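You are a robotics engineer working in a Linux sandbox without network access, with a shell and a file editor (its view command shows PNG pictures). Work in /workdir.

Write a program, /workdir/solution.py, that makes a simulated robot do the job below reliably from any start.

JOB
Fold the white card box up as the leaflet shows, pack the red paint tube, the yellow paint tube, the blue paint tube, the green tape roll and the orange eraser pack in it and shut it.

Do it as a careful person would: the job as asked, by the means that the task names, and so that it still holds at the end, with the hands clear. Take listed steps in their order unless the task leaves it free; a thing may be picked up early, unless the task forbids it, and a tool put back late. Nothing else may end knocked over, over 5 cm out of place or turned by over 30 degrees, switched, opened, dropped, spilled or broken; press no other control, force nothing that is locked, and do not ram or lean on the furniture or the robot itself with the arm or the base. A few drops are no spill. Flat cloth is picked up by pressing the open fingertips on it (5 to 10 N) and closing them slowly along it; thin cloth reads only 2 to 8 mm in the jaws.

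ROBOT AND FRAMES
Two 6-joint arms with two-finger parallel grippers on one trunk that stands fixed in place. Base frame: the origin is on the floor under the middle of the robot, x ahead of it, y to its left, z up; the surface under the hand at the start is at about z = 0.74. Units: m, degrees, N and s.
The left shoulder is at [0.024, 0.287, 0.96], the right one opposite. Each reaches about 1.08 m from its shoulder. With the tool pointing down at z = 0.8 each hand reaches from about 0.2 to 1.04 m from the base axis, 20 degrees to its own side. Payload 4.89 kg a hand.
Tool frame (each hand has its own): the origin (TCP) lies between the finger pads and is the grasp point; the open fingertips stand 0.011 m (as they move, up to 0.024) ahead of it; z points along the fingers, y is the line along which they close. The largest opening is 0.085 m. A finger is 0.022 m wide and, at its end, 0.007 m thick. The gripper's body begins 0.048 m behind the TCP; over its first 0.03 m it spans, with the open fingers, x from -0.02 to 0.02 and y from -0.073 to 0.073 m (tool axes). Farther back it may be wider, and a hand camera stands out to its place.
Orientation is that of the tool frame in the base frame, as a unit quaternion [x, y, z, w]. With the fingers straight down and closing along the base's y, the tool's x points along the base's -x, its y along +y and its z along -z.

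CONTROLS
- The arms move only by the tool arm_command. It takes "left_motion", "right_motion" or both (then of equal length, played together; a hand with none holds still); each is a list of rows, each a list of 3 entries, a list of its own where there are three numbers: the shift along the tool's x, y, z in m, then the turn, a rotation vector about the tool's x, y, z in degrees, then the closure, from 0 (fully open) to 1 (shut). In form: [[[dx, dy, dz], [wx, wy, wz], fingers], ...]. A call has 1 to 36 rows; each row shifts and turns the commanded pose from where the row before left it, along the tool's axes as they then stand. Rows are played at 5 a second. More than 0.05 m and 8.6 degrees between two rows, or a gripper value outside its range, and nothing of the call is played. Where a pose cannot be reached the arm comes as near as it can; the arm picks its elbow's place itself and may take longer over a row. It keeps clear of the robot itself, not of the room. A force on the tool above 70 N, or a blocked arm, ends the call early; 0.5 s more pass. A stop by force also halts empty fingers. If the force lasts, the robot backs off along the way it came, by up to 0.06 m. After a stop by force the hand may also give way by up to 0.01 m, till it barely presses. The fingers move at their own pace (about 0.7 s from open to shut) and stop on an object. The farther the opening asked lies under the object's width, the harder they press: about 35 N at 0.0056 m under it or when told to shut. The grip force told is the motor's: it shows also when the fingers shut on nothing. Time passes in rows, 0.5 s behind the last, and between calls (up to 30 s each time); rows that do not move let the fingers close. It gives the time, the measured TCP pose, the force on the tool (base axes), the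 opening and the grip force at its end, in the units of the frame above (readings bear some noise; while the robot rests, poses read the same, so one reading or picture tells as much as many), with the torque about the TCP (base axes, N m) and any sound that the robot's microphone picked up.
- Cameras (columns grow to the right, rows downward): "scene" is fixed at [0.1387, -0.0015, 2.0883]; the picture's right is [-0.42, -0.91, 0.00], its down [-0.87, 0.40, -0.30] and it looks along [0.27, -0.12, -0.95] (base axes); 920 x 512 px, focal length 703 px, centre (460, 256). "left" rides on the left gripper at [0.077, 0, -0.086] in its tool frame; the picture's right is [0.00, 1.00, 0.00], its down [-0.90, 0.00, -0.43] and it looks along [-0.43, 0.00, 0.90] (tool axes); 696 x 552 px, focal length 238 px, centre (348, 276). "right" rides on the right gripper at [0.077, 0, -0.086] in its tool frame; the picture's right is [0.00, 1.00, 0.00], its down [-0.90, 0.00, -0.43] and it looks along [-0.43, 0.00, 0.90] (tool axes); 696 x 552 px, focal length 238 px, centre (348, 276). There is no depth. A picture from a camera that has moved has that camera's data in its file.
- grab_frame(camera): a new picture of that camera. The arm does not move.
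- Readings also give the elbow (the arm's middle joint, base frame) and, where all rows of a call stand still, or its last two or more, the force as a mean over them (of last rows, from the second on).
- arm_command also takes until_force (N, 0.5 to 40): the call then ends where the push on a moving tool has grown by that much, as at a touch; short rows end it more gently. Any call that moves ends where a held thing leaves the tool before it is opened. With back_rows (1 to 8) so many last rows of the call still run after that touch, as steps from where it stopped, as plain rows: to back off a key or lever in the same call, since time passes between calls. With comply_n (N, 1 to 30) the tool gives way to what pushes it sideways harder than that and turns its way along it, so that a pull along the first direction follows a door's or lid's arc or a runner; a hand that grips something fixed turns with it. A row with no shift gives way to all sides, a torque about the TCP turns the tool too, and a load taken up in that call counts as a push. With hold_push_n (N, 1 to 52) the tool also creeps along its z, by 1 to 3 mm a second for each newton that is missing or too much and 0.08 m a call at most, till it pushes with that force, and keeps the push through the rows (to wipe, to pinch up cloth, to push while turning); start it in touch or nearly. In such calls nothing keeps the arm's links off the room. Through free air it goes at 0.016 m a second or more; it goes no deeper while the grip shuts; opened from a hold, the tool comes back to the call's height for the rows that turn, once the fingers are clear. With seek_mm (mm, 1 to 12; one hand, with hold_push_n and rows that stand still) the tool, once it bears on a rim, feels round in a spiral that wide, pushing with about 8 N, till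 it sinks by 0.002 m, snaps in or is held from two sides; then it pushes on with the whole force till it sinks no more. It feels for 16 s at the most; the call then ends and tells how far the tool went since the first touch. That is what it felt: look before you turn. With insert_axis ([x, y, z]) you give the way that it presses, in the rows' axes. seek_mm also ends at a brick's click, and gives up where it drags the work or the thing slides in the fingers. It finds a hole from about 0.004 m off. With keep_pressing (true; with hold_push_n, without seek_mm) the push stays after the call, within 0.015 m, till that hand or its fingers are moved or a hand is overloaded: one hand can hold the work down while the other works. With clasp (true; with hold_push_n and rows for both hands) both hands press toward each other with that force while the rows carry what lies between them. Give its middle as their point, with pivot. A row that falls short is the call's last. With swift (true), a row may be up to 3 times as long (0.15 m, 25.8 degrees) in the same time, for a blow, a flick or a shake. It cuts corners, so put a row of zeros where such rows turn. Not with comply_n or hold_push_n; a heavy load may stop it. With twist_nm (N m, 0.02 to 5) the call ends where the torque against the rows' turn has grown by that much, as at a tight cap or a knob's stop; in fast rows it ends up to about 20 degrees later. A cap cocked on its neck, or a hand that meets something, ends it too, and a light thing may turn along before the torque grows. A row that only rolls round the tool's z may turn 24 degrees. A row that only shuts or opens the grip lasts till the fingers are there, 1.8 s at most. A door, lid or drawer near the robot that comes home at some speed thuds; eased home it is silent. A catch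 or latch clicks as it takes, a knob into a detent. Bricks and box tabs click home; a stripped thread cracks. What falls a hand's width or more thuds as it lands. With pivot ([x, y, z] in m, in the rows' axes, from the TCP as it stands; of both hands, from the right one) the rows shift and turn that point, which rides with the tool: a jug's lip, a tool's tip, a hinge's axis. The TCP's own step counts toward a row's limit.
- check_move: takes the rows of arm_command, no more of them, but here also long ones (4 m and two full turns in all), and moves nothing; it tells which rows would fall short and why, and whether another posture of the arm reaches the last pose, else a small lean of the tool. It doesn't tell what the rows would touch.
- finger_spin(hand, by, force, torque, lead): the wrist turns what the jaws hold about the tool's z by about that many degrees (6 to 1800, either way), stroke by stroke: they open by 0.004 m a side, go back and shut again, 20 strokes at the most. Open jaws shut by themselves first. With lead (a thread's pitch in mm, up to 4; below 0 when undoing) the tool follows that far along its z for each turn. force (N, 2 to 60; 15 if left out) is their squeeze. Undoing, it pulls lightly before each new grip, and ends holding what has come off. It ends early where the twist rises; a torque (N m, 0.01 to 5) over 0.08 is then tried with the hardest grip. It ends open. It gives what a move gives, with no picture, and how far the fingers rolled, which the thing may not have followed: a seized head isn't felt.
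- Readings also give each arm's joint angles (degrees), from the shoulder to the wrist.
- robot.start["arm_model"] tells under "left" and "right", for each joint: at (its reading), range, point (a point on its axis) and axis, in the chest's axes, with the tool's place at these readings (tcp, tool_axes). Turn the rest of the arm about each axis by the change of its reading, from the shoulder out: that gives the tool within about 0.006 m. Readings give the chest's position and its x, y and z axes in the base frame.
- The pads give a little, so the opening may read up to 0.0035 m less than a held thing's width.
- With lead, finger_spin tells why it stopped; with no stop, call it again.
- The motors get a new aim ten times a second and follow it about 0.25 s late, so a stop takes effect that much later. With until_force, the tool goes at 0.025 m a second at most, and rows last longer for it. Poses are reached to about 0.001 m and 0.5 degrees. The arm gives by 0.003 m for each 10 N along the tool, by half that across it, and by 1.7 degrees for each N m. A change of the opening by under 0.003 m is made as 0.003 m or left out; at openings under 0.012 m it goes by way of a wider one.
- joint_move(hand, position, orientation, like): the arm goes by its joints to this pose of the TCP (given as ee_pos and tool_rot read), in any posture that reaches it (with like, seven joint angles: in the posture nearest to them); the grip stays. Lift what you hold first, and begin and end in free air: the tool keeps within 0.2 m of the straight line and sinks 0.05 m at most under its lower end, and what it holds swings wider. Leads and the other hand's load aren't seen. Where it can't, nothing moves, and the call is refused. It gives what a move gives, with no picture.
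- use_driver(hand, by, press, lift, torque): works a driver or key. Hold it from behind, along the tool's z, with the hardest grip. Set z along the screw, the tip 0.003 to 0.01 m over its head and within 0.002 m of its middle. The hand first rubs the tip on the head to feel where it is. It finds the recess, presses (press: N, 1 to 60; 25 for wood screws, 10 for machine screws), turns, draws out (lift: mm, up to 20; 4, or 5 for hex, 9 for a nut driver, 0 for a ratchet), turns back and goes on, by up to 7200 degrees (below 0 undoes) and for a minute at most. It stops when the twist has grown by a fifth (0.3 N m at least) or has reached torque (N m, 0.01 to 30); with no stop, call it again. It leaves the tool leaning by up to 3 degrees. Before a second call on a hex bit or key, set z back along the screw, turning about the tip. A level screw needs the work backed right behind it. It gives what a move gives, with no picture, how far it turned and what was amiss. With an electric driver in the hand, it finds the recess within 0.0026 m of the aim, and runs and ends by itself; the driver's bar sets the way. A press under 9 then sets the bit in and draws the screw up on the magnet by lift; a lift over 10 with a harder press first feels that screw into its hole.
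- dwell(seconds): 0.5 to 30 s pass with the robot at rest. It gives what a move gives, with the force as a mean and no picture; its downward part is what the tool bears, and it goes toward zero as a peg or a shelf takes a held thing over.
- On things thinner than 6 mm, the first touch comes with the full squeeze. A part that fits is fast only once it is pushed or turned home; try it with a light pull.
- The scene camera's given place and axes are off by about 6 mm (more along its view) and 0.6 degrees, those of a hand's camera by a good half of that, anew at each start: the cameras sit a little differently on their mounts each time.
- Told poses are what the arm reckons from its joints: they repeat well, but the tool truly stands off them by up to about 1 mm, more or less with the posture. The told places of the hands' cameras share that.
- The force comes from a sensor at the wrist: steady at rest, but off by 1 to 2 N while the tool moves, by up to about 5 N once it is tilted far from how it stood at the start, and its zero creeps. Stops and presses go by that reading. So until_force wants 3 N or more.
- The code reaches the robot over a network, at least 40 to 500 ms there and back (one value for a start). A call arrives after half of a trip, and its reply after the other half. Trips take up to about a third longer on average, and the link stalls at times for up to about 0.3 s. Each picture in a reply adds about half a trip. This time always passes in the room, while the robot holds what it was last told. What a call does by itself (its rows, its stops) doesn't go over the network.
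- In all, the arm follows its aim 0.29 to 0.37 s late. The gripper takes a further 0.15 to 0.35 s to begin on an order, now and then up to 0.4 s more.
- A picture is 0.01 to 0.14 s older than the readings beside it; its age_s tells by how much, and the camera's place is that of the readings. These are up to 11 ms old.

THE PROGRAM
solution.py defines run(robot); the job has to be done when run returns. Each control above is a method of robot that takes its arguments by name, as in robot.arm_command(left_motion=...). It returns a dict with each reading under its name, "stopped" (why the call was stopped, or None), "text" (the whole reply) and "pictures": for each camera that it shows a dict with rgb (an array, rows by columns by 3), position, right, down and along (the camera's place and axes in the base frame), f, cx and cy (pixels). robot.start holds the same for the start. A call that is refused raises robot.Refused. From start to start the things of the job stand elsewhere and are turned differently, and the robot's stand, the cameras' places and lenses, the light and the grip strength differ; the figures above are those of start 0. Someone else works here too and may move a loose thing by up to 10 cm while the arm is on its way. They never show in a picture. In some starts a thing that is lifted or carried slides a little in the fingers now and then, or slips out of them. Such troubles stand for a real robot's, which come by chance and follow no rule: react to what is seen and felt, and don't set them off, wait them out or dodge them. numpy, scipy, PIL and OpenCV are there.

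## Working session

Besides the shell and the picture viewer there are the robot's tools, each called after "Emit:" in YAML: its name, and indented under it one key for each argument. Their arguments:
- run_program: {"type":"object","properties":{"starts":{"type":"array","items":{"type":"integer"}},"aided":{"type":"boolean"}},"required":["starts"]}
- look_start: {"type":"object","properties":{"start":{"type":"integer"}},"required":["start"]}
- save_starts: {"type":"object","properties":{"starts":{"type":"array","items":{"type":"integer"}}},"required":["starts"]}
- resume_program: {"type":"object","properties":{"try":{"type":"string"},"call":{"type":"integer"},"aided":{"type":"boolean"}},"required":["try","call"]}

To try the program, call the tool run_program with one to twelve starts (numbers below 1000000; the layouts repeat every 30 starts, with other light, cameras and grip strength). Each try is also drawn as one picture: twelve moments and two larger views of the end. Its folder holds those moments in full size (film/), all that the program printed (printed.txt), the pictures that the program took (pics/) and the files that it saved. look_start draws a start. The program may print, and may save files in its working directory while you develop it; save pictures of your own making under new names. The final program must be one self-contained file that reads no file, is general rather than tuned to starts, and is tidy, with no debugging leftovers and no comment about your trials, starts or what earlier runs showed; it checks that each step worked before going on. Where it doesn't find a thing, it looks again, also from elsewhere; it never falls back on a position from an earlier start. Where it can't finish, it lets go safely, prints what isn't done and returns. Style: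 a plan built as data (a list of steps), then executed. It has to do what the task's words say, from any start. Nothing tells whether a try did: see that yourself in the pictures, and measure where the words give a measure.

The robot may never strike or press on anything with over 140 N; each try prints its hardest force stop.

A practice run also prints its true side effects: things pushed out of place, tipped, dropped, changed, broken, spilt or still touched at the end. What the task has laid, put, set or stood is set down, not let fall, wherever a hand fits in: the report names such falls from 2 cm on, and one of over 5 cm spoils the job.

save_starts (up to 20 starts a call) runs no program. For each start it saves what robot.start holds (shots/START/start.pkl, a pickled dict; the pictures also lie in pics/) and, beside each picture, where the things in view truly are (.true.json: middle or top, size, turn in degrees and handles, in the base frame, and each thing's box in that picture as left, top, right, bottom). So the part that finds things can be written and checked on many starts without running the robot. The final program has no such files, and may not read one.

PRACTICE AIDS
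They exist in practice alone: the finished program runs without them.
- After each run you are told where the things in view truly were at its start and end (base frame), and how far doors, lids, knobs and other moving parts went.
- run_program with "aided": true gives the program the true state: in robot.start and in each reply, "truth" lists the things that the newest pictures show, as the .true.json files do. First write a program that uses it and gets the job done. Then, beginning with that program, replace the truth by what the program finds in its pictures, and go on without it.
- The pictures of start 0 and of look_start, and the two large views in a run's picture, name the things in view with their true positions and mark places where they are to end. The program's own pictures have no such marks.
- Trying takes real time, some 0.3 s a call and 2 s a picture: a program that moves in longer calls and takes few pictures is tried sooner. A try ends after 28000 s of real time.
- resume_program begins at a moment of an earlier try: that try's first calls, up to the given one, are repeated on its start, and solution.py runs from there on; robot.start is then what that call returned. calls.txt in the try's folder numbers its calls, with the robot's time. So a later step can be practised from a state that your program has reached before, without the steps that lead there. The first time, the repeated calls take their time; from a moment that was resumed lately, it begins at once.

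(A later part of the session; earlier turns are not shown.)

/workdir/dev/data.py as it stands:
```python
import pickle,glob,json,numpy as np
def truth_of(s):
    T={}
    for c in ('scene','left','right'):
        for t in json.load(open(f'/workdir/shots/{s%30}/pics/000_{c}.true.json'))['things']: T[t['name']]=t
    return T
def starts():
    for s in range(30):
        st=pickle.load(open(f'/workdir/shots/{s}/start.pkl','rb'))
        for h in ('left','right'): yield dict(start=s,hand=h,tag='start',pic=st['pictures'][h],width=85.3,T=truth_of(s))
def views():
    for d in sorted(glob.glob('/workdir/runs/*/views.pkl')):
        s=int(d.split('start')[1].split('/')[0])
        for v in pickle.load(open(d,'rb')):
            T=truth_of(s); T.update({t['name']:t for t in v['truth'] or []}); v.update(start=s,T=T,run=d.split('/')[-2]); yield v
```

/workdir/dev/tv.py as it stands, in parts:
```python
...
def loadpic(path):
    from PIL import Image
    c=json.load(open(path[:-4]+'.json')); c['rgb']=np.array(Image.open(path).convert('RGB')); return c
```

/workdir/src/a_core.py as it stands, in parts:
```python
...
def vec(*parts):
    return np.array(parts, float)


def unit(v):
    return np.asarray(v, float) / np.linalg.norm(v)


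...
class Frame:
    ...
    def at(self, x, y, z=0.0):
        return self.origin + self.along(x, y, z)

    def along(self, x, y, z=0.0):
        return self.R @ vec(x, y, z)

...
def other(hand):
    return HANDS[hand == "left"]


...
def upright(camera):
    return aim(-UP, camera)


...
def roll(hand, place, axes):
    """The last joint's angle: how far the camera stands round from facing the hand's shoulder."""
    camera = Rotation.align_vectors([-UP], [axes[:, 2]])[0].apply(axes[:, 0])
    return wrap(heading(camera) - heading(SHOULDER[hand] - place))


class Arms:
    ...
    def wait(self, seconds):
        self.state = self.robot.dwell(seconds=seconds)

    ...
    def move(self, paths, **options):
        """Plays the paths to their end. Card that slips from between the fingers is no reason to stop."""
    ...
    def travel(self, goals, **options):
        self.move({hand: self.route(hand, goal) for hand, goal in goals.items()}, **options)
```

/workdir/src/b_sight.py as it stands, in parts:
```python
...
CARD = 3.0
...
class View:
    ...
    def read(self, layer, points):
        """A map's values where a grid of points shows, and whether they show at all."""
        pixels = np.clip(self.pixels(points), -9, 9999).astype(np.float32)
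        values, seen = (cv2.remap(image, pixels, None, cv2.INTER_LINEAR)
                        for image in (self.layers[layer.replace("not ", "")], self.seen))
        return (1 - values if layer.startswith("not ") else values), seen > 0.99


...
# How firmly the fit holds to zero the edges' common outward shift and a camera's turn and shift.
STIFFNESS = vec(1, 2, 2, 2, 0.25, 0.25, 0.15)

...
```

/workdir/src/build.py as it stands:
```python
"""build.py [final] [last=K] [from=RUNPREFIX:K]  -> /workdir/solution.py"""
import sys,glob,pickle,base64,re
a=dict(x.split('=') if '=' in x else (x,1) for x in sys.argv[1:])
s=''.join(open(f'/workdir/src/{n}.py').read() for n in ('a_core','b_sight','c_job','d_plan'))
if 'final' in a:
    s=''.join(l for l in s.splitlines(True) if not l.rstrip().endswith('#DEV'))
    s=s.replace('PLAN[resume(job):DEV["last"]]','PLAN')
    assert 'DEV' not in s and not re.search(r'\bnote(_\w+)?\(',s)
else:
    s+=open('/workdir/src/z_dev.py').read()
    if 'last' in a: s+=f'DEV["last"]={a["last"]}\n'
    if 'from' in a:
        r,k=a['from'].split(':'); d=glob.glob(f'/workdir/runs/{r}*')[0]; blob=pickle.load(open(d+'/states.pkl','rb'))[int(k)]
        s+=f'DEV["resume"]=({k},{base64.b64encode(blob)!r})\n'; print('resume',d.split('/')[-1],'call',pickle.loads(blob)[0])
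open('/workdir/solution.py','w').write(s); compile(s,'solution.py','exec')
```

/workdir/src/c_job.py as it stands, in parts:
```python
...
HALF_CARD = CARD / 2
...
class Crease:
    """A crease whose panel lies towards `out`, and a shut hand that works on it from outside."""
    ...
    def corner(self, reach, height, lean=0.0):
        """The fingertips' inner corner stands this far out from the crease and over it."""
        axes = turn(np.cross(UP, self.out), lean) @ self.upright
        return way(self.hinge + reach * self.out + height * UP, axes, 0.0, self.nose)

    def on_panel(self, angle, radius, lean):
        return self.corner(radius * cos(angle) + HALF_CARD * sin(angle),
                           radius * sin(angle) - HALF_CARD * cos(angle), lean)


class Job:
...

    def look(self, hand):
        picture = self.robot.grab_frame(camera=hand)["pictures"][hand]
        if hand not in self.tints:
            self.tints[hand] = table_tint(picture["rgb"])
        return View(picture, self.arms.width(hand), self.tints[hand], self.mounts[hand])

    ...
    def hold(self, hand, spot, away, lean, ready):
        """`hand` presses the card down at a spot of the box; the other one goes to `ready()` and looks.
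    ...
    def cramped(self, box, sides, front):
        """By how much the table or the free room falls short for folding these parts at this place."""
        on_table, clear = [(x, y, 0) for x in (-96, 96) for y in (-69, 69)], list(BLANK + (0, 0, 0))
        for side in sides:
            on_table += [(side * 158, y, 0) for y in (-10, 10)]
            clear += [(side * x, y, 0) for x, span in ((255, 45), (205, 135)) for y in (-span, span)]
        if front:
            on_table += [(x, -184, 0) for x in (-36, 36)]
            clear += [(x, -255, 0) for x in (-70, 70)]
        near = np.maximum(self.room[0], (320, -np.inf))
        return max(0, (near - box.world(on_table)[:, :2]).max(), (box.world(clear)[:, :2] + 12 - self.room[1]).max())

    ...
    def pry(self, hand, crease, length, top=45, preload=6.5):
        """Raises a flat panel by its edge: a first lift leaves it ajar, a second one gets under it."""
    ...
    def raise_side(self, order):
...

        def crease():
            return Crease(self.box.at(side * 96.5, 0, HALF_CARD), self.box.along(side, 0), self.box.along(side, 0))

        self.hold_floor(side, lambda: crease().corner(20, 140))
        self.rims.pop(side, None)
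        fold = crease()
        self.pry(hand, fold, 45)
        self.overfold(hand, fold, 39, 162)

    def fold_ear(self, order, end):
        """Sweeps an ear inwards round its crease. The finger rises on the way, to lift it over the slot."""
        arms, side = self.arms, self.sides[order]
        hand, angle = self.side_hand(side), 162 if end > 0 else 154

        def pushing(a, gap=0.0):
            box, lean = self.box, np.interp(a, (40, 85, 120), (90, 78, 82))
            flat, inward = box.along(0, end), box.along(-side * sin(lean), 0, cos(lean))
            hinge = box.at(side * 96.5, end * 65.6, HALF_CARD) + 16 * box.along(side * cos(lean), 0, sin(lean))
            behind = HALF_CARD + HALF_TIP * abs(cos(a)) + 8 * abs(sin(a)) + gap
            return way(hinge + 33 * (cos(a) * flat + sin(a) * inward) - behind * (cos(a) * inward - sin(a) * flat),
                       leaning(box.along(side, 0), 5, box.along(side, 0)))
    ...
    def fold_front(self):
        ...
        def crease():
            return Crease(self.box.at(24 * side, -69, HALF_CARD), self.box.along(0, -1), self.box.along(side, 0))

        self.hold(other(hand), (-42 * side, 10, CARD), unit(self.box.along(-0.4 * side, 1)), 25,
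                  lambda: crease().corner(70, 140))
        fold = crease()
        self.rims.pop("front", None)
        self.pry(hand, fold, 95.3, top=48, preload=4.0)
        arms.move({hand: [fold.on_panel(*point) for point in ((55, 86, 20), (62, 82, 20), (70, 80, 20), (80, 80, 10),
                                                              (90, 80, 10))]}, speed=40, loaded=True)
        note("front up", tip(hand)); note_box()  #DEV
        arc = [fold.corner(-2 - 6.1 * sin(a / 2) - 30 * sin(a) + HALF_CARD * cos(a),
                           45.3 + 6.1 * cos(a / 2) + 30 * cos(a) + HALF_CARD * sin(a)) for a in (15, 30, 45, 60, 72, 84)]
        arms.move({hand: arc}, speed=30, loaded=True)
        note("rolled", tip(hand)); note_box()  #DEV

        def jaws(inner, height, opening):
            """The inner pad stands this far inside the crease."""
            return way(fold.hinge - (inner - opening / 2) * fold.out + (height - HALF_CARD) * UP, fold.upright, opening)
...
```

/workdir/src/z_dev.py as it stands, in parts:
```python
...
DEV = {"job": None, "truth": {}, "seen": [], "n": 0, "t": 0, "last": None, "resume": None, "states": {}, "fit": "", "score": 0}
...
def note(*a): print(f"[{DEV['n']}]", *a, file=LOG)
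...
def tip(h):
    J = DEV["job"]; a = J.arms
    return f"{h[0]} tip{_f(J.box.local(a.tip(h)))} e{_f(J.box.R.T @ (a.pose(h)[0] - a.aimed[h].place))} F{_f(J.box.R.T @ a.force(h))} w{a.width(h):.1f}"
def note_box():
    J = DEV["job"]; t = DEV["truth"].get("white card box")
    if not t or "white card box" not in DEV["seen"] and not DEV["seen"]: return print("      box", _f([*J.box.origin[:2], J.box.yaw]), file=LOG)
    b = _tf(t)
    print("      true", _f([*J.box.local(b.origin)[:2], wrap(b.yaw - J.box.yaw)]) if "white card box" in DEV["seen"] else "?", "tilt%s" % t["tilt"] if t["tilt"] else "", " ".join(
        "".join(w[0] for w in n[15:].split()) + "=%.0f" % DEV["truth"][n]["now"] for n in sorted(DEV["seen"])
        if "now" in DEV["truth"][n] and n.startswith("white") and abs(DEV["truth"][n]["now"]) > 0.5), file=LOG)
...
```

```bash
cd /workdir && ls runs/043*/pics | tr '\n' ' '; echo; cat runs/043*/log.txt | head -120; cat dev/fold.py | sed -n 1,200p
```

```text
000_left.json 000_left.png 000_right.json 000_right.png 000_scene.json 000_scene.png 002_left.json 002_left.png 003_right.json 003_right.png 006_left.json 006_left.png 008_left.json 008_left.png 011_left.json 011_left.png 013_right.json 013_right.png 016_right.json 016_right.png 018_right.json 018_right.png 021_right.json 021_right.png 024_right.json 024_right.png 040_right.json 040_right.png 048_right.json 048_right.png 050_left.json 050_left.png 054_left.json 054_left.png 089_right.json 089_right.png 092_right.json 092_right.png 111_left.json 111_left.png 114_left.json 114_left.png 
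== 0 find the box and the things @call 0 t=0
[3] survey [ 353.6 -351.5  873.6  384.5]
      true (0.5 -1.6 0.0)  
       red  (536.6 269.5 150.0) 0.73 true (-0.2 1.6 0.0) z0 tilt0
       yel  (402.6 302.5 240.0) 0.73 true (1.3 -3.4 3.0) z0 tilt0
       blu  (770.6 249.5 176.0) 0.73 true (4.6 -0.2 -1.0) z0 tilt0
       gre  (624.6 -246.5 0.0) 0.73 true (1.4 -2.5 0.0) z0 tilt0
       ora  (700.6 -203.5 162.0) 0.73 true (-3.7 0.3 1.0) z0 tilt0
== 1 set up the left camera @call 3 t=3
[9] mount left [0.15, 0.2, -0.64, -1.36, 2.57, -2.0] n489/503 eig182 bare0.00 bloat0.11 rms0.27
      true (-1.5 -1.3 -0.6)  
== 2 set up the right camera @call 9 t=14
[15] mount right [0.34, -0.19, 0.21, 1.55, 2.17, -7.07] n500/508 eig190 bare0.00 bloat0.16 rms0.28
      true (0.0 0.5 0.2)  
== 3 clear the way for folding @call 15 t=24
== 4 stand the first side up @call 15 t=24
[17] sight right n138/137 eig53 bare0.00 bloat-0.38 rms0.27
      true (-0.5 -0.2 0.2)  
[19] hold left l tip(-16.0 0.2 8.7) e(-0.2 0.0 11.2) F(-3.1 -5.0 30.4) w0.0
[20] sight right n137/137 eig52 bare0.00 bloat-0.45 rms0.29
      true (0.4 -0.0 0.2)  
[22] feel 3.5 r tip(152.1 0.2 0.0) e(2.9 0.2 0.5) F(11.0 -0.4 2.1) w0.0
[22] hinge [95.9  0.   1.5]
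[23] first r tip(146.7 0.3 16.9) e(4.8 0.3 0.5) F(15.6 0.1 1.6) w0.0
      true (-1.6 -0.1 0.2)  rs=24
[25] second r tip(137.1 0.3 25.1) e(0.7 0.4 -0.5) F(3.8 0.1 -2.6) w0.0
      true (-1.6 -0.1 0.2)  rs=44
[27] over r tip(71.2 0.6 17.3) e(0.9 0.5 2.3) F(4.6 1.1 5.6) w0.0
      true (-1.6 -0.1 0.2)  rbe=-68 rfe=-68 rs=157
[29] resistance 7.5
      true (-1.6 -0.1 0.2)  rbe=-36 rfe=-36 rs=92
== 5 make room for the other folds @call 29 t=58
[32] sight right n115/124 eig47 bare0.00 bloat-0.13 rms0.22
      true (-0.3 -0.3 0.2)  rbe=-36 rfe=-36 rs=92
[35] pinch r tip(95.5 0.2 29.4) e(-0.1 0.2 -0.5) F(-0.1 0.1 -0.2) w2.8
[38] sight right n115/124 eig47 bare0.00 bloat0.01 rms0.24
      true (-0.4 -0.2 0.7)  rbe=-36 rfe=-36 rs=90
== 6 stand the second side up @call 38 t=72
[40] sight left n136/135 eig52 bare0.00 bloat0.51 rms0.29
      true (-3.0 -4.0 -0.2)  rbe=-36 rfe=-36 rs=90
[42] hold right r tip(16.4 0.6 8.7) e(0.6 0.3 11.2) F(1.9 -7.1 30.4) w0.0
[43] sight left n135/135 eig52 bare0.00 bloat0.27 rms0.28
      true (-1.9 -2.8 -0.1)  rbe=-36 rfe=-36 rs=90
[45] feel 3.5 l tip(-153.8 -0.4 0.1) e(-4.4 -0.4 0.6) F(-14.5 0.6 2.9) w0.0
[45] hinge [-97.4   0.    1.5]
[46] first l tip(-148.2 -0.4 17.0) e(-4.8 -0.4 0.6) F(-15.9 1.0 1.5) w0.0
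      true (0.0 -1.7 -0.1)  ls=24 rbe=-36 rfe=-36 rs=90
[48] second l tip(-138.7 0.2 24.1) e(-0.7 0.4 -1.5) F(-4.2 1.1 -2.4) w0.0
      true (0.0 -1.7 -0.1)  ls=44 rbe=-36 rfe=-36 rs=90
[50] over l tip(-72.7 0.6 17.0) e(-0.9 0.5 2.0) F(-6.3 0.2 6.0) w0.0
      true (0.0 -1.7 -0.1)  lbe=-69 lfe=-69 ls=158 rbe=-36 rfe=-36 rs=90
[52] resistance 7.9
      true (0.0 -1.7 -0.1)  lbe=-38 lfe=-38 ls=92 rbe=-36 rfe=-36 rs=90
== 7 fold the second side's back ear in @call 52 t=106
[57] ear l tip(-75.5 39.2 20.7) e(-0.5 0.5 0.0) F(0.2 0.8 -0.3) w0.0
      true (0.0 -1.7 -0.1)  lbe=162 lfe=-38 ls=84 rbe=-36 rfe=-36 rs=90
[59] resistance 0.28 [0.3 0.3 0.1]
      true (0.0 -1.7 -0.1)  lbe=95 ls=84 rbe=-36 rfe=-36 rs=90
== 8 fold the second side's front ear in @call 59 t=124
[64] ear l tip(-71.1 -42.8 21.0) e(0.0 -0.3 -0.2) F(0.1 -0.8 0.1) w0.0
      true (-1.0 -0.8 -0.1)  lbe=95 lfe=153 ls=85 rbe=-36 rfe=-36 rs=90
[66] resistance 0.36 [ 0.4 -1.2  1. ]
      true (-1.0 -0.8 -0.1)  lbe=95 lfe=90 ls=83 rbe=-36 rfe=-36 rs=90
== 9 fold the first side's back ear in @call 66 t=144
[69] sight right n95/97 eig26 bare0.00 bloat-0.11 rms0.29
      true (0.5 -0.3 0.4)  lbe=95 lfe=90 ls=83 rbe=-36 rs=90
[71] hold left l tip(-15.9 0.0 8.8) e(-0.2 -0.1 11.3) F(1.7 -5.2 28.8) w0.0
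[72] sight right n96/97 eig27 bare0.00 bloat-0.30 rms0.30
      true (0.9 -0.6 0.4)  lbe=95 lfe=90 ls=83 rbe=-36 rs=90
[75] ear r tip(74.6 38.9 20.4) e(-0.2 0.2 -0.3) F(-0.1 0.6 -0.4) w0.0
      true (0.9 -0.6 0.4)  lbe=95 lfe=90 ls=83 rbe=161 rfe=-36 rs=84
[77] resistance 0.64 [-0.6  0.7  0.5]
      true (0.9 -0.6 0.4)  lbe=95 lfe=90 ls=83 rbe=94 rs=83
== 10 fold the first side's front ear in @call 77 t=169
[82] ear r tip(71.0 -43.4 20.8) e(-0.2 -0.7 -0.4) F(-0.5 -0.1 -0.3) w0.0
      true (-0.2 0.3 0.4)  lbe=95 lfe=90 ls=83 rbe=94 rfe=151 rs=83
[84] resistance 1.01 [-1.   0.1  0.2]
      true (-0.2 0.3 0.4)  lbe=95 lfe=90 ls=83 rbe=94 rfe=88 rs=83
== 11 fold and lock the front wall @call 84 t=188
[87] sight left n55/60 eig15 bare0.00 bloat0.56 rms0.20
      true (0.6 -1.9 -0.4)  lbe=95 lfe=90 rbe=94 rfe=88 rs=83
[89] hold right r tip(38.3 0.3 6.8) e(0.2 -0.5 11.1) F(5.3 -9.4 31.7) w0.0
[90] sight left n42/60 eig12 bare0.00 bloat0.67 rms0.29
      true (0.6 -1.8 -0.5)  lbe=95 lfe=90 ls=83 rbe=94 rfe=88 rs=83
[92] feel 3.5 l tip(-24.1 -169.5 0.1) e(-0.1 -1.8 0.6) F(-1.8 -7.6 3.5) w0.0
[92] hinge [-24.  -67.3   1.5]
[93] first l tip(-24.1 -154.3 41.9) e(-0.1 1.0 -0.0) F(-0.3 -0.5 -0.3) w0.0
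      true (-0.6 1.1 -0.5)  lbe=95 lfe=90 rbe=94 rfe=88 rs=83
[95] second l tip(-23.5 -135.8 65.9) e(0.4 0.2 -0.1) F(0.4 -0.8 -0.3) w0.0
      true (-0.6 1.1 -0.5)  lbe=95 lfe=90 rbe=94 rfe=88 rs=83
[96] front up l tip(-23.7 -74.9 80.4) e(0.2 0.6 0.0) F(-0.1 -0.7 -0.1) w0.0
      true (-0.6 1.1 -0.5)  lbe=95 lfe=90 rbe=94 rfe=88 rs=83
[97] rolled l tip(-23.8 -38.0 56.8) e(0.0 0.2 0.8) F(-0.2 -0.9 2.7) w0.0
      true (-0.6 2.1 -0.5)  lbe=95 lfe=90 ls=83 rbe=94 rfe=88 rs=83
[98] straddled l tip(-23.7 -53.9 12.1) e(0.3 0.0 0.1) F(-0.2 0.2 -0.1) w30.1
      true (-0.6 2.1 -0.5)  lfe=90 ls=83 rbe=94 rfe=88 rs=83
[99] closing l tip(-23.9 -55.7 12.4) e(0.1 0.2 0.4) F(-0.4 0.4 -0.3) w25.9
      true (-0.6 2.1 -0.5)  lfe=90 ls=83 rbe=94 rfe=88 rs=83
[100] closing l tip(-24.1 -57.3 13.4) e(-0.1 0.6 -0.1) F(-0.5 0.3 -0.6) w22.0
      true (-0.6 2.1 -0.5)  lfe=90 ls=83 rbe=94 rfe=88 rs=83
[101] closing l tip(-24.2 -59.4 15.4) e(-0.2 0.5 -0.1) F(0.1 0.6 -0.8) w17.8
      true (-0.6 2.1 -0.5)  lfe=90 ls=83 rbe=94 rfe=88 rs=83
[102] closing l tip(-23.6 -61.0 16.9) e(0.3 0.4 -0.0) F(-0.2 0.3 -0.4) w14.7
      true (-0.6 2.1 -0.5)  lfe=90 ls=83 rbe=94 rfe=88 rs=83
[103] closing l tip(-24.0 -62.6 18.1) e(-0.1 0.2 0.1) F(-0.0 0.7 -0.5) w11.9
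      true (-0.6 2.1 -0.5)  lfe=90 ls=83 rbe=94 rfe=88 rs=83
[104] closing l tip(-23.4 -64.1 17.9) e(0.6 0.2 -0.1) F(-0.0 0.6 -0.4) w8.8
      true (-0.6 2.1 -0.5)  lfe=90 ls=83 rbe=94 rfe=88 rs=83
[105] pushed l tip(-23.7 -63.7 6.7) e(0.2 0.6 -0.3) F(-0.6 -0.4 -0.1) w5.9
      true (-0.6 2.1 -0.5)  lfe=90 ls=83 rbe=94 rfe=88 rs=83
[107] pressed l tip(-23.7 -62.8 40.7) e(0.3 0.4 -0.3) F(-0.5 0.3 0.1) w0.0
      true (-0.6 2.1 -0.5)  lfe=90 ls=83 rbe=94 rfe=88 rs=83
[108] pressed l tip(-24.3 -62.6 38.0) e(-0.3 0.6 0.0) F(-0.3 -0.0 0.5) w0.0
      true (-0.6 2.1 -0.5)  lfe=90 ls=83 rbe=94 rfe=88 rs=83
[109] FAILED the tabs did not click into their slots
class Box:
    """Where the box is: the middle of its floor's underside; x to its right side, y to its lid."""

    def __init__(self, origin, yaw):
        self.origin, self.yaw, self.R = np.asarray(origin, float), yaw, turn(UP, yaw)

    def at(self, x, y, z):
        return self.origin + self.R @ vec(x, y, z)

    def along(self, x, y, z=0.0):
        return self.R @ vec(x, y, z)

    def local(self, p):
        return self.R.T @ (np.asarray(p) - self.origin)


HALF_TIP = 11.0
FINGER = 6.7
HALF_CARD = 1.5
HEEL = (-HALF_TIP, 0)


class Crease:
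    """A crease with a shut hand that works on its panel from outside; `camera` is the tool's x."""

    def __init__(self, hinge, out, camera):
        self.hinge, self.out, self.upright = hinge, out, aim(-UP, camera)
        self.nose = -(self.upright.T @ out)[:2] * (HALF_TIP, FINGER)

    def axes(self, lean):
        return turn(np.cross(UP, self.out), lean) @ self.upright

    def corner(self, reach, height, lean=0.0):
        return way(self.hinge + reach * self.out + height * UP, self.axes(lean), 0.0, self.nose)

    def on_panel(self, angle, radius, lean):
        return self.corner(radius * cos(angle) + HALF_CARD * sin(angle),
                           radius * sin(angle) - HALF_CARD * cos(angle), lean)


class Job:
    def __init__(self, robot):
        self.arms = Arms(robot)
        self.box = None
        self.holding = None
        DEV["job"] = self  #DEV

    def locate(self):
        t = self.arms.truth["white card box"]
        self.box = Box([t["centre"][0] * 1000, t["centre"][1] * 1000, 740.0], t["yaw"])

    def raised(self, hand, height=130.0):
        p, R = self.arms.pose(hand)
        return (vec(p[0], p[1], max(p[2], self.box.origin[2] + height)), R, self.arms.opening[hand])

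    def hold(self, hand, spot, ready, away=None, lean=35):
        """`hand` comes to press the card down at `spot`, while the other one goes to `ready`."""
        arms = self.arms
        away = unit(self.box.along(*(away or (-1 if hand == "left" else 1, 0))))
        R = aim(-sin(lean) * away - cos(lean) * UP, -away)
        spot = self.box.at(*spot, 0)
        arms.move({h: [self.raised(h)] for h in HANDS}, loaded=True)
        arms.move({hand: arms.route(hand, way(spot + 110 * UP, R, 0, HEEL)) + [way(spot + 12 * UP, R, 0, HEEL)],
                   other(hand): arms.route(other(hand), ready)})
        arms.move({hand: [way(spot - 6 * UP, R, 0, HEEL)]}, speed=30)

    def feel_edge(self, hand, crease, length):
        """Slides a fingertip along the table against the panel's edge and moves the hinge to suit."""
        arms = self.arms
        arms.move({hand: [crease.corner(length + 7, 60), crease.corner(length + 7, 5)]})
        path = [crease.corner(length + 6, -2)]
        for reach in length - np.arange(3.5, 13, 3):
            arms.move({hand: path + [crease.corner(reach, -2)]}, speed=20, loaded=not path)
            path = []
            if arms.force(hand) @ crease.out > 5:
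                crease.hinge = crease.hinge + crease.out * (crease.out @ (arms.pose(hand)[0] - crease.corner(length, -2)[0]))
                return
        raise RuntimeError("no edge")

    def pry(self, hand, crease, length, top=45, preload=6.5, first=28):
        """Raises a flat panel by its edge: a small lift leaves it ajar, a second one gets under it."""
        arms = self.arms
        self.feel_edge(hand, crease, length)
        print("hinge", self.box.local(crease.hinge))  #DEV
        radius = length - preload
        engage = [crease.corner(radius, -2)] * 2
        arc = [crease.on_panel(a, radius, a / 3) for a in np.linspace(0, first, 7)[1:]]
        arms.move({hand: engage + arc}, speed=20, loaded=True)
        show(arms, "first"); devlog(arms, [hand], True)  #DEV
        arms.move({hand: [crease.on_panel(first, length + 4, first / 3), crease.corner(length + 5, 1)]}, speed=30, loaded=True)
        show(arms, "ajar")  #DEV
        radius = length - 4
        engage = [crease.corner(radius, -2)]
        arc = [crease.on_panel(a, radius, min(a, 20)) for a in np.arange(3, top + 1, 3)]
        arms.move({hand: [crease.corner(length + 3, -2)] + engage + engage + arc}, speed=25)
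        show(arms, "second"); devlog(arms, [hand], True)  #DEV

    def overfold(self, hand, crease, radius, angle, seconds=6):
        arms = self.arms
        arc = [crease.on_panel(a, radius, np.clip(160 - a, 0, 20)) for a in np.linspace(70, angle, 12)]
        arms.move({hand: arc}, speed=40, loaded=True)
        show(arms, "reached"); devlog(arms, [hand], True)  #DEV
        arms.wait(seconds)
        devlog(arms, [hand], True)  #DEV
        show(arms, "over")  #DEV
        arms.move({hand: arc[::-2] + [crease.on_panel(55, radius + 25, 20), crease.corner(radius + 15, 75, 10)]}, speed=60, loaded=True)

    def side(self, s):
        out = self.box.along(s, 0)
        hand = "left" if out[1] > 0 else "right"
        crease = Crease(self.box.at(s * 96.5, 0, HALF_CARD), out, out)
        self.hold(other(hand), (-s * 25, 0), crease.corner(51, 100))
        snap(self.arms)  #DEV
        self.pry(hand, crease, 45)
        self.overfold(hand, crease, 39, 162)
        show(self.arms, "rest")  #DEV

    def ear_path(self, hand, s, e, angle):
        box = self.box
        flat = box.along(0, e)
        R = Crease(box.origin, box.along(s, 0), box.along(s, 0)).axes(5)

        def pushing(a, gap=0.0, radius=33.0):
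            lean = np.interp(a, (40, 85, 120), (90, 78, 82))
            up = box.along(s * cos(lean), 0, sin(lean))
            inward = box.along(-s * sin(lean), 0, cos(lean))
            hinge = box.at(s * 96.5, e * 65.6, HALF_CARD) + 16 * up
            normal = cos(a) * inward - sin(a) * flat
            thick = HALF_TIP * abs(cos(a)) + 8 * abs(sin(a))
            return way(hinge + radius * (cos(a) * flat + sin(a) * inward) - (HALF_CARD + thick + gap) * normal, R)
        above = lambda w: (w[0] + 48 * UP, w[1], w[2])
        start = pushing(-45, 6)
        return ([above(start), start], [pushing(a) for a in np.linspace(-45, angle, 20)],
                [pushing(a) for a in np.linspace(angle, 70, 7)[1:]] + [above(pushing(70))])

    def ears(self, s, first_hold):
        hand = "left" if self.box.along(s, 0)[1] > 0 else "right"
        for e, angle in ((1, 162), (-1, 154)):
            approach, sweep, back = self.ear_path(hand, s, e, angle)
            if first_hold and e == 1:
                self.hold(other(hand), (-s * 25, 0), (approach[0][0] + 30 * UP, *approach[0][1:]))
            self.arms.move({hand: approach})
            self.arms.move({hand: sweep}, speed=60)
            self.arms.wait(5)
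            snap(self.arms, "ear over")  #DEV
            self.arms.move({hand: back}, speed=80, loaded=True)
            show(self.arms, "ear rest")  #DEV

    def front(self):
        arms, box = self.arms, self.box
        hand, x = "right", 24
        crease = Crease(box.at(x, -69, HALF_CARD), box.along(0, -1), box.along(1, 0))
        self.hold(other(hand), (-42, 10), crease.corner(101, 100), (-0.4, 1), 25)
        snap(self.arms)  #DEV
        self.pry(hand, crease, 95.3, top=48, preload=4.0)
        for a, r in ((55, 86), (62, 82), (70, 80), (80, 80), (90, 80)):
            arms.move({hand: [crease.on_panel(a, r, 20 if a < 80 else 10)]}, speed=40, loaded=True)
            show(arms, a)  #DEV
        snap(self.arms)  #DEV
        self.roll_over(hand, crease, x)

    def roll_over(self, hand, crease, x):
        arms, box = self.arms, self.box

        def on_inner(a, r=30.0):
            return (-67 + 6.1 * sin(a / 2) + r * sin(a) - HALF_CARD * cos(a),
                    46.8 + 6.1 * cos(a / 2) + r * cos(a) + HALF_CARD * sin(a))
        for a in (15, 30, 45, 60, 72, 84):
            y, z = on_inner(a)
            arms.move({hand: [crease.corner(-69 - y, z - HALF_CARD, 0)]}, speed=30, loaded=True)
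            show(arms, a)  #DEV
        snap(self.arms)  #DEV
        inner = y - FINGER
        jaws = lambda pad, z, w: way(box.at(x, pad - w / 2, z), crease.upright, w)
        arms.move({hand: [jaws(inner, z, w) for w in np.linspace(0, 36, 10)]}, speed=30, loaded=True)
        snap(self.arms, "open")  #DEV
        for z in (45, 35, 27, 20):
            arms.move({hand: [jaws(inner, z, 36)]}, speed=30, loaded=True)
            show(arms, z)  #DEV
        snap(self.arms, "down")  #DEV
        for w in (30, 25, 20, 16, 12, 9):
            arms.move({hand: [jaws(-70.5 + w, 20, w)] * 3}, speed=30, loaded=True)
            show(arms, w); print(arms.state[hand + "_finger_force"])  #DEV
        snap(self.arms, "pinched")  #DEV

    def flap(self, hinge, out, camera, length, angle, hand, spot, away):
        crease = Crease(self.box.at(*hinge, HALF_CARD), self.box.along(*out), self.box.along(*camera))
        self.hold(other(hand), spot, crease.corner(length + 6, 100), away)
        snap(self.arms)  #DEV
        self.pry(hand, crease, length)
        self.overfold(hand, crease, length - 6, angle)
        show(self.arms, "rest")  #DEV
```

```bash
cd /workdir && cat /tmp/t9.py; cat dev/tv.py; cat runs/043*/printed.txt | head -30; cat runs/043*/pics/050_left.json
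```

```text
exec(open('/workdir/dev/tv.py').read())
import os
f=lambda e: 'None' if e is None else '(%.1f %.1f %.1f)'%tuple(e)
P=sorted(glob.glob('runs/043*/pics/*.png')); L=[p for p in P if 'left' in p]; R=[p for p in P if 'right' in p]
VV=list(views())
for st in ((1,2,2,2,.25,.25,.15),(1,5,5,5,.5,.5,.25),(1,4,4,12,.4,.4,.2)):
    STIFFNESS[:]=st; print(st)
    for ps,later in ((L,(('040',(550,-16),(-1,)),('043',(550,-17),(-1,)),('087',(550,-16),()))),(R,(('017',(532,-16),(1,-1)),('069',(550,-16),())))):
        ps=[p for p in ps if not os.path.basename(p).startswith('000')]
        m=np.zeros(6); pics=[loadpic(p) for p in ps]; tint=table_tint(pics[0]['rgb']); V=[View(p,0,tint,m) for p in pics]
        tb=Frame([532,-16,740],-93); b=fit_box(V[1:4],RIMS['blank'],tb,m); o=[np.round(m,2).tolist(),f(err(b,tb))]
        for n,xy,sides in later:
            v=[v for v,p in zip(V,ps) if os.path.basename(p).startswith(n)][0]; tb=Frame([*xy,740],-93)
            o.append(f(err(fit_box([v],np.vstack([FRONT_RIM,LID_RIM]+[FLAT_RIMS[k] for k in sides]),tb),tb)))
        print('  ',*o)
    d=[]
    for s in (9,10,11,16,21,29):
        V=[v for v in VV if v['start']==s]; tb=tf(V[0]['T']['white card box']); e=[]
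        for h in HANDS:
            m=np.zeros(6); cv=[mk(v,m) for v in V if v['hand']==h]; bb=fit_box(cv[1:],RIMS['blank'],tb,m); e.append(err(bb,tb))
        d.append(np.r_[e[0],e[1],e[0]-e[1]])
    print('   rms',np.round(np.sqrt(np.mean(np.square(d),0)),2).tolist())
import sys,time; sys.path.insert(0,'/workdir/dev')
from data import *
DEV={}
exec(open('/workdir/src/a_core.py').read()+open('/workdir/src/b_sight.py').read())
np.set_printoptions(precision=1,suppress=True,linewidth=170)
def tf(t): return Frame([t['centre'][0]*1000,t['centre'][1]*1000,740],t['yaw'])
def err(a,b,sym=360):
    if a is None: return None
    return np.r_[b.local(a.origin)[:2], wrap((a.yaw-b.yaw)*360/sym)*sym/360 if sym else 0]
def mk(v,mount=None,tint=None): return View(v['pic'],v['width'],table_tint(v['pic']['rgb']) if tint is None else tint,np.zeros(6) if mount is None else mount)
def sheet(ims,cols=3,sc=0.66,out='/workdir/pics/m.png'):
    from PIL import Image
    ims=[np.dstack([np.clip(i*255,0,255).astype(np.uint8)]*3) if i.ndim==2 else i for i in ims]
    ims=[cv2.resize(i,None,fx=sc,fy=sc,interpolation=cv2.INTER_AREA if sc<1 else cv2.INTER_CUBIC) for i in ims]
    while len(ims)%cols: ims.append(np.zeros_like(ims[0]))
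    Image.fromarray(np.vstack([np.hstack(ims[i:i+cols]) for i in range(0,len(ims),cols)])).save(out)
def draw(v,rgb,rims,box,reach=3):
    im=(rgb*(0.5+0.5*v.seen[...,None])).astype(np.uint8).copy()
    for p in v.pixels(box.world(rim_points(v,rims,box)[0])): cv2.circle(im,tuple(np.int32(np.clip(p,-99,999)+.5)),1,(255,0,0),-1)
    for p in find_edges(v,rims,box,reach)[2]: cv2.circle(im,tuple(np.int32(p+.5)),0,(0,0,255),-1)
    return im
def loadpic(path):
    from PIL import Image
    c=json.load(open(path[:-4]+'.json')); c['rgb']=np.array(Image.open(path).convert('RGB')); return c
fold and lock the front wall failed: the tabs did not click into their slots
{"position": [0.5582, 0.1869, 0.9905], "right": [0.9977, -0.0678, -0.0005], "down": [-0.0612, -0.9032, 0.4248], "along": [-0.0292, -0.4238, -0.9053], "f": 237.9, "cx": 348.0, "cy": 276.0, "age_s": 0.109}
```

```bash
cd /workdir && sed -i "s/('040',(550,-16),(-1,)),('043',(550,-17),(-1,)),('087',(550,-16),())/('050',(550,-16),(-1,)),('054',(550,-17),(-1,)),('111',(550,-16),())/; s/('017',(532,-16),(1,-1)),('069',(550,-16),())/('021',(532,-16),(1,-1)),('089',(550,-16),())/; s/for st in .*:/for st in ((1,2,2,2,.25,.25,.15),(1,5,5,5,.5,.5,.25),(1,4,4,12,.4,.4,.2),(1,6,10,20,.4,.4,.2)):/" /tmp/t9.py && time python3 /tmp/t9.py
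```

```text
(1, 2, 2, 2, 0.25, 0.25, 0.15)
   [0.15, 0.2, -0.64, -1.36, 2.56, -2.0] (1.5 1.3 0.6) (3.2 -1.0 0.2) (1.2 -2.2 0.1) (0.6 -2.1 0.4)
   [0.34, -0.19, 0.21, 1.55, 2.16, -7.06] (-0.0 -0.5 -0.2) (0.5 0.2 -0.2) (0.8 -3.6 -0.4)
   rms [0.33, 0.8, 0.4, 0.74, 0.62, 0.39, 0.92, 0.7, 0.15]
(1, 5, 5, 5, 0.5, 0.5, 0.25)
   [0.15, 0.15, -0.55, -1.25, 2.47, -2.04] (1.4 1.3 0.5) (3.1 -1.2 0.1) (1.1 -2.5 0.0) (0.7 -2.1 0.3)
   [0.34, -0.14, 0.1, 1.44, 2.04, -7.11] (0.1 -0.5 -0.0) (0.6 -0.1 -0.1) (1.0 -3.9 -0.3)
   rms [0.34, 0.8, 0.41, 0.75, 0.62, 0.39, 0.91, 0.7, 0.1]
(1, 4, 4, 12, 0.4, 0.4, 0.2)
   [0.15, 0.16, -0.57, -1.28, 2.49, -2.03] (1.4 1.3 0.6) (3.2 -1.2 0.1) (1.1 -2.4 0.0) (0.7 -2.1 0.4)
   [0.34, -0.11, 0.03, 1.41, 1.96, -7.11] (0.2 -0.6 0.0) (0.7 -0.3 -0.0) (1.3 -4.1 -0.2)
   rms [0.32, 0.8, 0.4, 0.76, 0.62, 0.4, 0.9, 0.7, 0.13]
(1, 6, 10, 20, 0.4, 0.4, 0.2)
   [0.16, 0.1, -0.46, -1.13, 2.42, -2.06] (1.3 1.2 0.4) (3.0 -1.5 0.0) (1.0 -2.8 -0.1) (0.9 -2.3 0.2)
   [0.34, -0.09, 0.01, 1.34, 1.95, -7.13] (0.2 -0.6 0.1) (0.7 -0.4 -0.0) (1.3 -4.2 -0.2)
   rms [0.33, 0.8, 0.4, 0.76, 0.62, 0.4, 0.9, 0.7, 0.13]
real	0m23.303s
user	0m21.466s
sys	0m0.746s
```

```bash
cd /workdir && for n in 050_left 054_left 111_left 114_left 021_right 024_right 089_right 092_right; do cat runs/043*/pics/$n.json; echo; done
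cat > /tmp/t10.py <<'E'
exec(open('/workdir/dev/tv.py').read())
for a,b in (('050_left','054_left'),('111_left','114_left'),('021_right','024_right'),('089_right','092_right')):
    A,B=[loadpic(glob.glob(f'runs/043*/pics/{n}.png')[0])['rgb'] for n in (a,b)]
    g=[cv2.cvtColor(x,cv2.COLOR_RGB2GRAY) for x in (A,B)]
    p=cv2.goodFeaturesToTrack(g[0],200,0.02,10); q,st,e=cv2.calcOpticalFlowPyrLK(g[0],g[1],p,None)
    d=(q-p)[st[:,0]>0,0]; print(a,len(d),np.round(np.median(d,0),2).tolist(),np.round(np.percentile(np.linalg.norm(d,axis=1),[25,50,75]),2).tolist())
E
python3 /tmp/t10.py
```

```text
{"position": [0.5582, 0.1869, 0.9905], "right": [0.9977, -0.0678, -0.0005], "down": [-0.0612, -0.9032, 0.4248], "along": [-0.0292, -0.4238, -0.9053], "f": 237.9, "cx": 348.0, "cy": 276.0, "age_s": 0.109}
{"position": [0.5569, 0.1875, 0.9908], "right": [0.9979, -0.0644, 0.002], "down": [-0.0591, -0.9024, 0.4269], "along": [-0.0256, -0.4262, -0.9044], "f": 237.9, "cx": 348.0, "cy": 276.0, "age_s": 0.102}
{"position": [0.4072, 0.0923, 0.9921], "right": [0.9982, -0.0603, 0.0039], "down": [-0.0561, -0.9009, 0.4303], "along": [-0.0225, -0.4297, -0.9027], "f": 237.9, "cx": 348.0, "cy": 276.0, "age_s": 0.105}
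{"position": [0.4063, 0.0922, 0.9922], "right": [0.9982, -0.06, 0.0047], "down": [-0.0562, -0.9008, 0.4306], "along": [-0.0216, -0.4301, -0.9026], "f": 237.9, "cx": 348.0, "cy": 276.0, "age_s": 0.097}
{"position": [0.5196, -0.2206, 0.9911], "right": [-0.9988, 0.0492, -0.0017], "down": [0.0436, 0.9005, 0.4328], "along": [0.0229, 0.4321, -0.9015], "f": 237.9, "cx": 348.0, "cy": 276.0, "age_s": 0.13}
{"position": [0.519, -0.22, 0.9915], "right": [-0.9988, 0.0503, -0.0016], "down": [0.0447, 0.9009, 0.4318], "along": [0.0231, 0.4312, -0.9019], "f": 237.9, "cx": 348.0, "cy": 276.0, "age_s": 0.1}
{"position": [0.6101, -0.2412, 0.9863], "right": [-0.9991, 0.0443, -0.0029], "down": [0.0368, 0.8634, 0.5032], "along": [0.0247, 0.5026, -0.8642], "f": 237.9, "cx": 348.0, "cy": 276.0, "age_s": 0.106}
{"position": [0.6095, -0.2416, 0.9863], "right": [-0.9989, 0.0471, -0.0026], "down": [0.0393, 0.8623, 0.5049], "along": [0.0261, 0.5042, -0.8632], "f": 237.9, "cx": 348.0, "cy": 276.0, "age_s": 0.108}
050_left 150 [-0.2800000011920929, -0.7200000286102295] [0.42, 1.44, 3.13]
111_left 169 [0.07999999821186066, -0.12999999523162842] [0.23, 0.41, 13.52]
021_right 132 [-0.05999999865889549, 0.029999999329447746] [0.16, 0.37, 0.62]
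089_right 175 [-0.009999999776482582, -0.1899999976158142] [0.43, 0.85, 1.25]
```

```bash
cd /workdir && python3 - <<'E'
import re
p='src/c_job.py'; s=open(p).read()
s=s.replace('''    def look(self, hand):
        picture =''','''    def look(self, hand):
        self.arms.wait(0.5)
        picture =''')
old=s[s.index('        def crease():\n            return Crease(self.box.at(24 * side, -69'):s.index('        note("front up"')]
new='''        def crease():
            cameras = self.box.along(0, -1), self.box.along(0, 1)
            camera = min(cameras, key=lambda camera: abs(roll(hand, self.box.at(0, -150), upright(camera))))
            return Crease(self.box.at(0, -69, HALF_CARD), self.box.along(0, -1), camera)

        def narrow():
            return Crease(self.box.at(24 * side, -69, HALF_CARD), self.box.along(0, -1), self.box.along(side, 0))

        self.hold(other(hand), (-42 * side, 10, CARD), unit(self.box.along(-0.4 * side, 1)), 25,
                  lambda: narrow().corner(70, 140))
        lift, fold = crease(), narrow()
        self.rims.pop("front", None)
        self.pry(hand, lift, 95.3, top=60, preload=4.5)
        arms.move({hand: [lift.on_panel(60, 86, 20)] * 8 + [lift.on_panel(40, 90, 20), lift.corner(112, 35, 10)]},
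                  speed=80, loaded=True)
        note("ajar", tip(hand)); note_box()  #DEV
        arms.travel({hand: fold.corner(112, 20, 20)})
        arms.move({hand: [fold.on_panel(*point) for point in ((15, 90, 20), (35, 88, 20), (55, 86, 20), (62, 82, 20),
                                                              (70, 80, 20), (80, 80, 10), (90, 80, 10))]}, speed=40)
'''
s=s.replace(old,new)
s=s.replace("on_table += [(x, -184, 0) for x in (-36, 36)]","on_table += [(x, -176, 0) for x in (-12, 12)]")
open(p,'w').write(s)
p='src/b_sight.py'; s=open(p).read()
s=s.replace("STIFFNESS = vec(1, 2, 2, 2, 0.25, 0.25, 0.15)","STIFFNESS = vec(1, 4, 4, 8, 0.4, 0.4, 0.2)")
open(p,'w').write(s)
E
python3 src/build.py from=043:11
```

```text
resume 043_start8 call 84
```

Emit:
resume_program:
  try: "043_start8"
  call: 84
  aided: true

```text
start 8: the program ran to its end; ended at 258 s after 29 calls; force stops 0; side effects: kit box is still touched; picture: runs/044_start8/film.png
truly, at the start (base frame, m): white card box middle [0.532, -0.016, 0.741], turned -93.0 degrees; red paint tube middle [0.536, 0.268, 0.75], turned 150.0 degrees; white card box inside top [0.533, -0.016, 0.743], turned -93.0 degrees; yellow paint tube middle [0.399, 0.303, 0.75], turned -117.0 degrees; blue paint tube middle [0.766, 0.25, 0.75], turned 175.0 degrees; green tape roll middle [0.626, -0.249, 0.749], turned -163.0 degrees; orange eraser pack middle [0.704, -0.205, 0.749], turned 163.0 degrees; brass post bar middle [0.642, 0.412, 0.778], turned -90.0 degrees; leather washer middle [0.585, 0.412, 0.758], turned 90.0 degrees; white card box right lid wing middle [0.707, -0.134, 0.741], turned to 0.0 degrees (shut 90.0, open 0.0); white card box right back ear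 middle [0.617, -0.14, 0.741], turned to 0.0 degrees (shut 90.0, open 0.0); leather washer middle [0.535, 0.412, 0.758], turned 90.0 degrees; fittings board middle [0.545, 0.412, 0.749], turned -90.0 degrees; white card box left back ear middle [0.629, 0.098, 0.741], turned to 0.0 degrees (shut 90.0, open 0.0); brass thumb nut middle [0.485, 0.412, 0.754], turned 90.0 degrees; white card box left side middle [0.538, 0.103, 0.741], turned to 0.0 degrees (shut 90.0, open 0.0)
truly, at the end (base frame, m): white card box middle [0.549, -0.017, 0.741], turned -93.0 degrees; red paint tube middle [0.536, 0.268, 0.75], turned 150.0 degrees; white card box inside top [0.551, -0.017, 0.743], turned -93.0 degrees; yellow paint tube middle [0.399, 0.303, 0.75], turned -117.0 degrees; blue paint tube middle [0.766, 0.25, 0.75], turned 175.0 degrees; green tape roll middle [0.626, -0.249, 0.749], turned -163.0 degrees; orange eraser pack middle [0.704, -0.205, 0.749], turned 163.0 degrees; white card box right side middle [0.544, -0.116, 0.764], turned to 82.8 degrees (shut 90.0, open 0.0); white card box right back ear middle [0.609, -0.094, 0.767], turned to 94.0 degrees (shut 90.0, open 0.0); white card box right front ear middle [0.479, -0.084, 0.767], turned to 88.4 degrees (shut 90.0, open 0.0); white card box back wall middle [0.641, -0.022, 0.741], turned to 0.0 degrees (shut 90.0, open 0.0); white card box left front ear middle [0.488, 0.058, 0.767], turned to 89.8 degrees (shut 90.0, open 0.0); white card box front wall middle [0.458, -0.011, 0.742], turned to 0.1 degrees (shut 90.0, open 0.0); white card box left back ear middle [0.617, 0.053, 0.767], turned to 94.5 degrees (shut 90.0, open 0.0); white card box wall top middle [0.432, -0.01, 0.742], turned to -0.2 degrees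 (shut 90.0, open 0.0); white card box left side middle [0.555, 0.082, 0.764], turned to 83.4 degrees (shut 90.0, open 0.0)
truly, parts that move: white card box right lid wing turns from 90 (shut) to 0 (open) degrees: 0 at the start, 0 to 0 on the way, 0 at the end; white card box right back ear turns from 90 (shut) to 0 (open) degrees: 0 at the start, -67.5 to 160.6 on the way, 94 at the end; white card box left back ear turns from 90 (shut) to 0 (open) degrees: 0 at the start, -69 to 161.6 on the way, 94.5 at the end; white card box left side turns from 90 (shut) to 0 (open) degrees: 0 at the start, 0 to 157.7 on the way, 83.4 at the end; white card box right side turns from 90 (shut) to 0 (open) degrees: 0 at the start, 0 to 157.3 on the way, 82.8 at the end; white card box right front ear turns from 90 (shut) to 0 (open) degrees: -0 at the start, -67.5 to 151.7 on the way, 88.4 at the end; white card box front wall turns from 90 (shut) to 0 (open) degrees: -0 at the start, -0 to 14.3 on the way, 0.1 at the end; white card box back wall turns from 90 (shut) to 0 (open) degrees: -0 at the start, -0 to -0 on the way, 0 at the end
fold and lock the front wall failed: the tabs did not click into their slots
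```

```bash
cd /workdir && head -30 runs/044*/log.txt
```

```text
== 11 fold and lock the front wall @call 84 t=188
[88] sight left n55/59 eig15 bare0.00 bloat0.36 rms0.23
      true (0.6 -1.7 -0.4)  lbe=95 lfe=90 rbe=94 rfe=88 rs=83
[90] hold right r tip(38.1 0.8 6.9) e(-0.1 0.1 11.2) F(2.9 -7.7 30.4) w0.0
[92] sight left n42/59 eig12 bare0.00 bloat0.40 rms0.26
      true (0.5 -1.5 -0.4)  lbe=95 lfe=90 ls=83 rbe=94 rfe=88 rs=83
[94] feel 3.5 l tip(-0.5 -174.5 0.3) e(-0.5 -2.6 0.8) F(-0.3 -10.2 3.7) w0.0
[94] hinge [ -0.  -68.1   1.5]
[95] first l tip(-0.7 -161.3 40.6) e(-0.7 -1.4 -0.4) F(-0.7 -6.4 0.6) w0.0
      true (0.4 1.5 -0.4)  fw=14 iw=12 lbe=95 lfe=90 rbe=94 rfe=88 rs=83 wt=13
[97] second l tip(-0.2 -125.6 75.7) e(-0.2 -0.2 -0.3) F(0.3 -0.4 -0.7) w0.0
      true (0.4 1.5 -0.4)  lbe=95 lfe=90 rbe=94 rfe=88 rs=83
[98] ajar l tip(-0.3 -191.7 35.0) e(-0.2 -0.7 0.4) F(-0.0 0.3 0.6) w0.0
      true (0.4 1.5 -0.4)  lbe=95 lfe=90 rbe=94 rfe=88 rs=83
[100] front up l tip(-23.5 -76.5 80.7) e(0.5 0.6 0.3) F(0.2 -0.1 -0.6) w0.0
      true (0.4 1.5 -0.4)  lbe=95 lfe=90 rbe=94 rfe=88 rs=83
[101] rolled l tip(-23.5 -39.8 56.6) e(0.3 0.1 0.6) F(-0.4 -1.2 2.8) w0.0
      true (0.4 1.5 -0.4)  lbe=95 lfe=90 ls=83 rbe=94 rfe=88 rs=83
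[102] straddled l tip(-23.8 -55.4 11.6) e(0.0 0.1 -0.4) F(-0.6 -0.2 0.0) w30.1
      true (0.4 1.5 -0.4)  lfe=90 ls=83 rbe=94 rfe=88 rs=83
[103] closing l tip(-24.0 -57.4 11.7) e(-0.2 -0.0 -0.3) F(-0.6 -0.1 0.0) w25.9
      true (0.4 1.5 -0.4)  lfe=90 ls=83 rbe=94 rfe=88 rs=83
[104] closing l tip(-24.2 -59.5 13.1) e(-0.4 -0.0 -0.4) F(-0.7 0.5 -0.5) w22.0
      true (0.4 1.5 -0.4)  lfe=90 ls=83 rbe=94 rfe=88 rs=83
[105] closing l tip(-23.4 -61.1 15.4) e(0.5 0.3 -0.1) F(-0.5 0.6 -0.6) w17.8
      true (0.4 1.5 -0.4)  lfe=90 ls=83 rbe=94 rfe=88 rs=83
[106] closing l tip(-23.7 -62.7 16.7) e(0.2 0.2 -0.2) F(-0.6 -0.1 -0.4) w14.7
      true (0.4 1.5 -0.4)  lfe=90 ls=83 rbe=94 rfe=88 rs=83
[107] closing l tip(-23.3 -64.2 18.1) e(0.6 0.3 0.1) F(-0.2 0.2 -1.1) w11.9
      true (0.4 1.5 -0.4)  lfe=90 ls=83 rbe=94 rfe=88 rs=83
```

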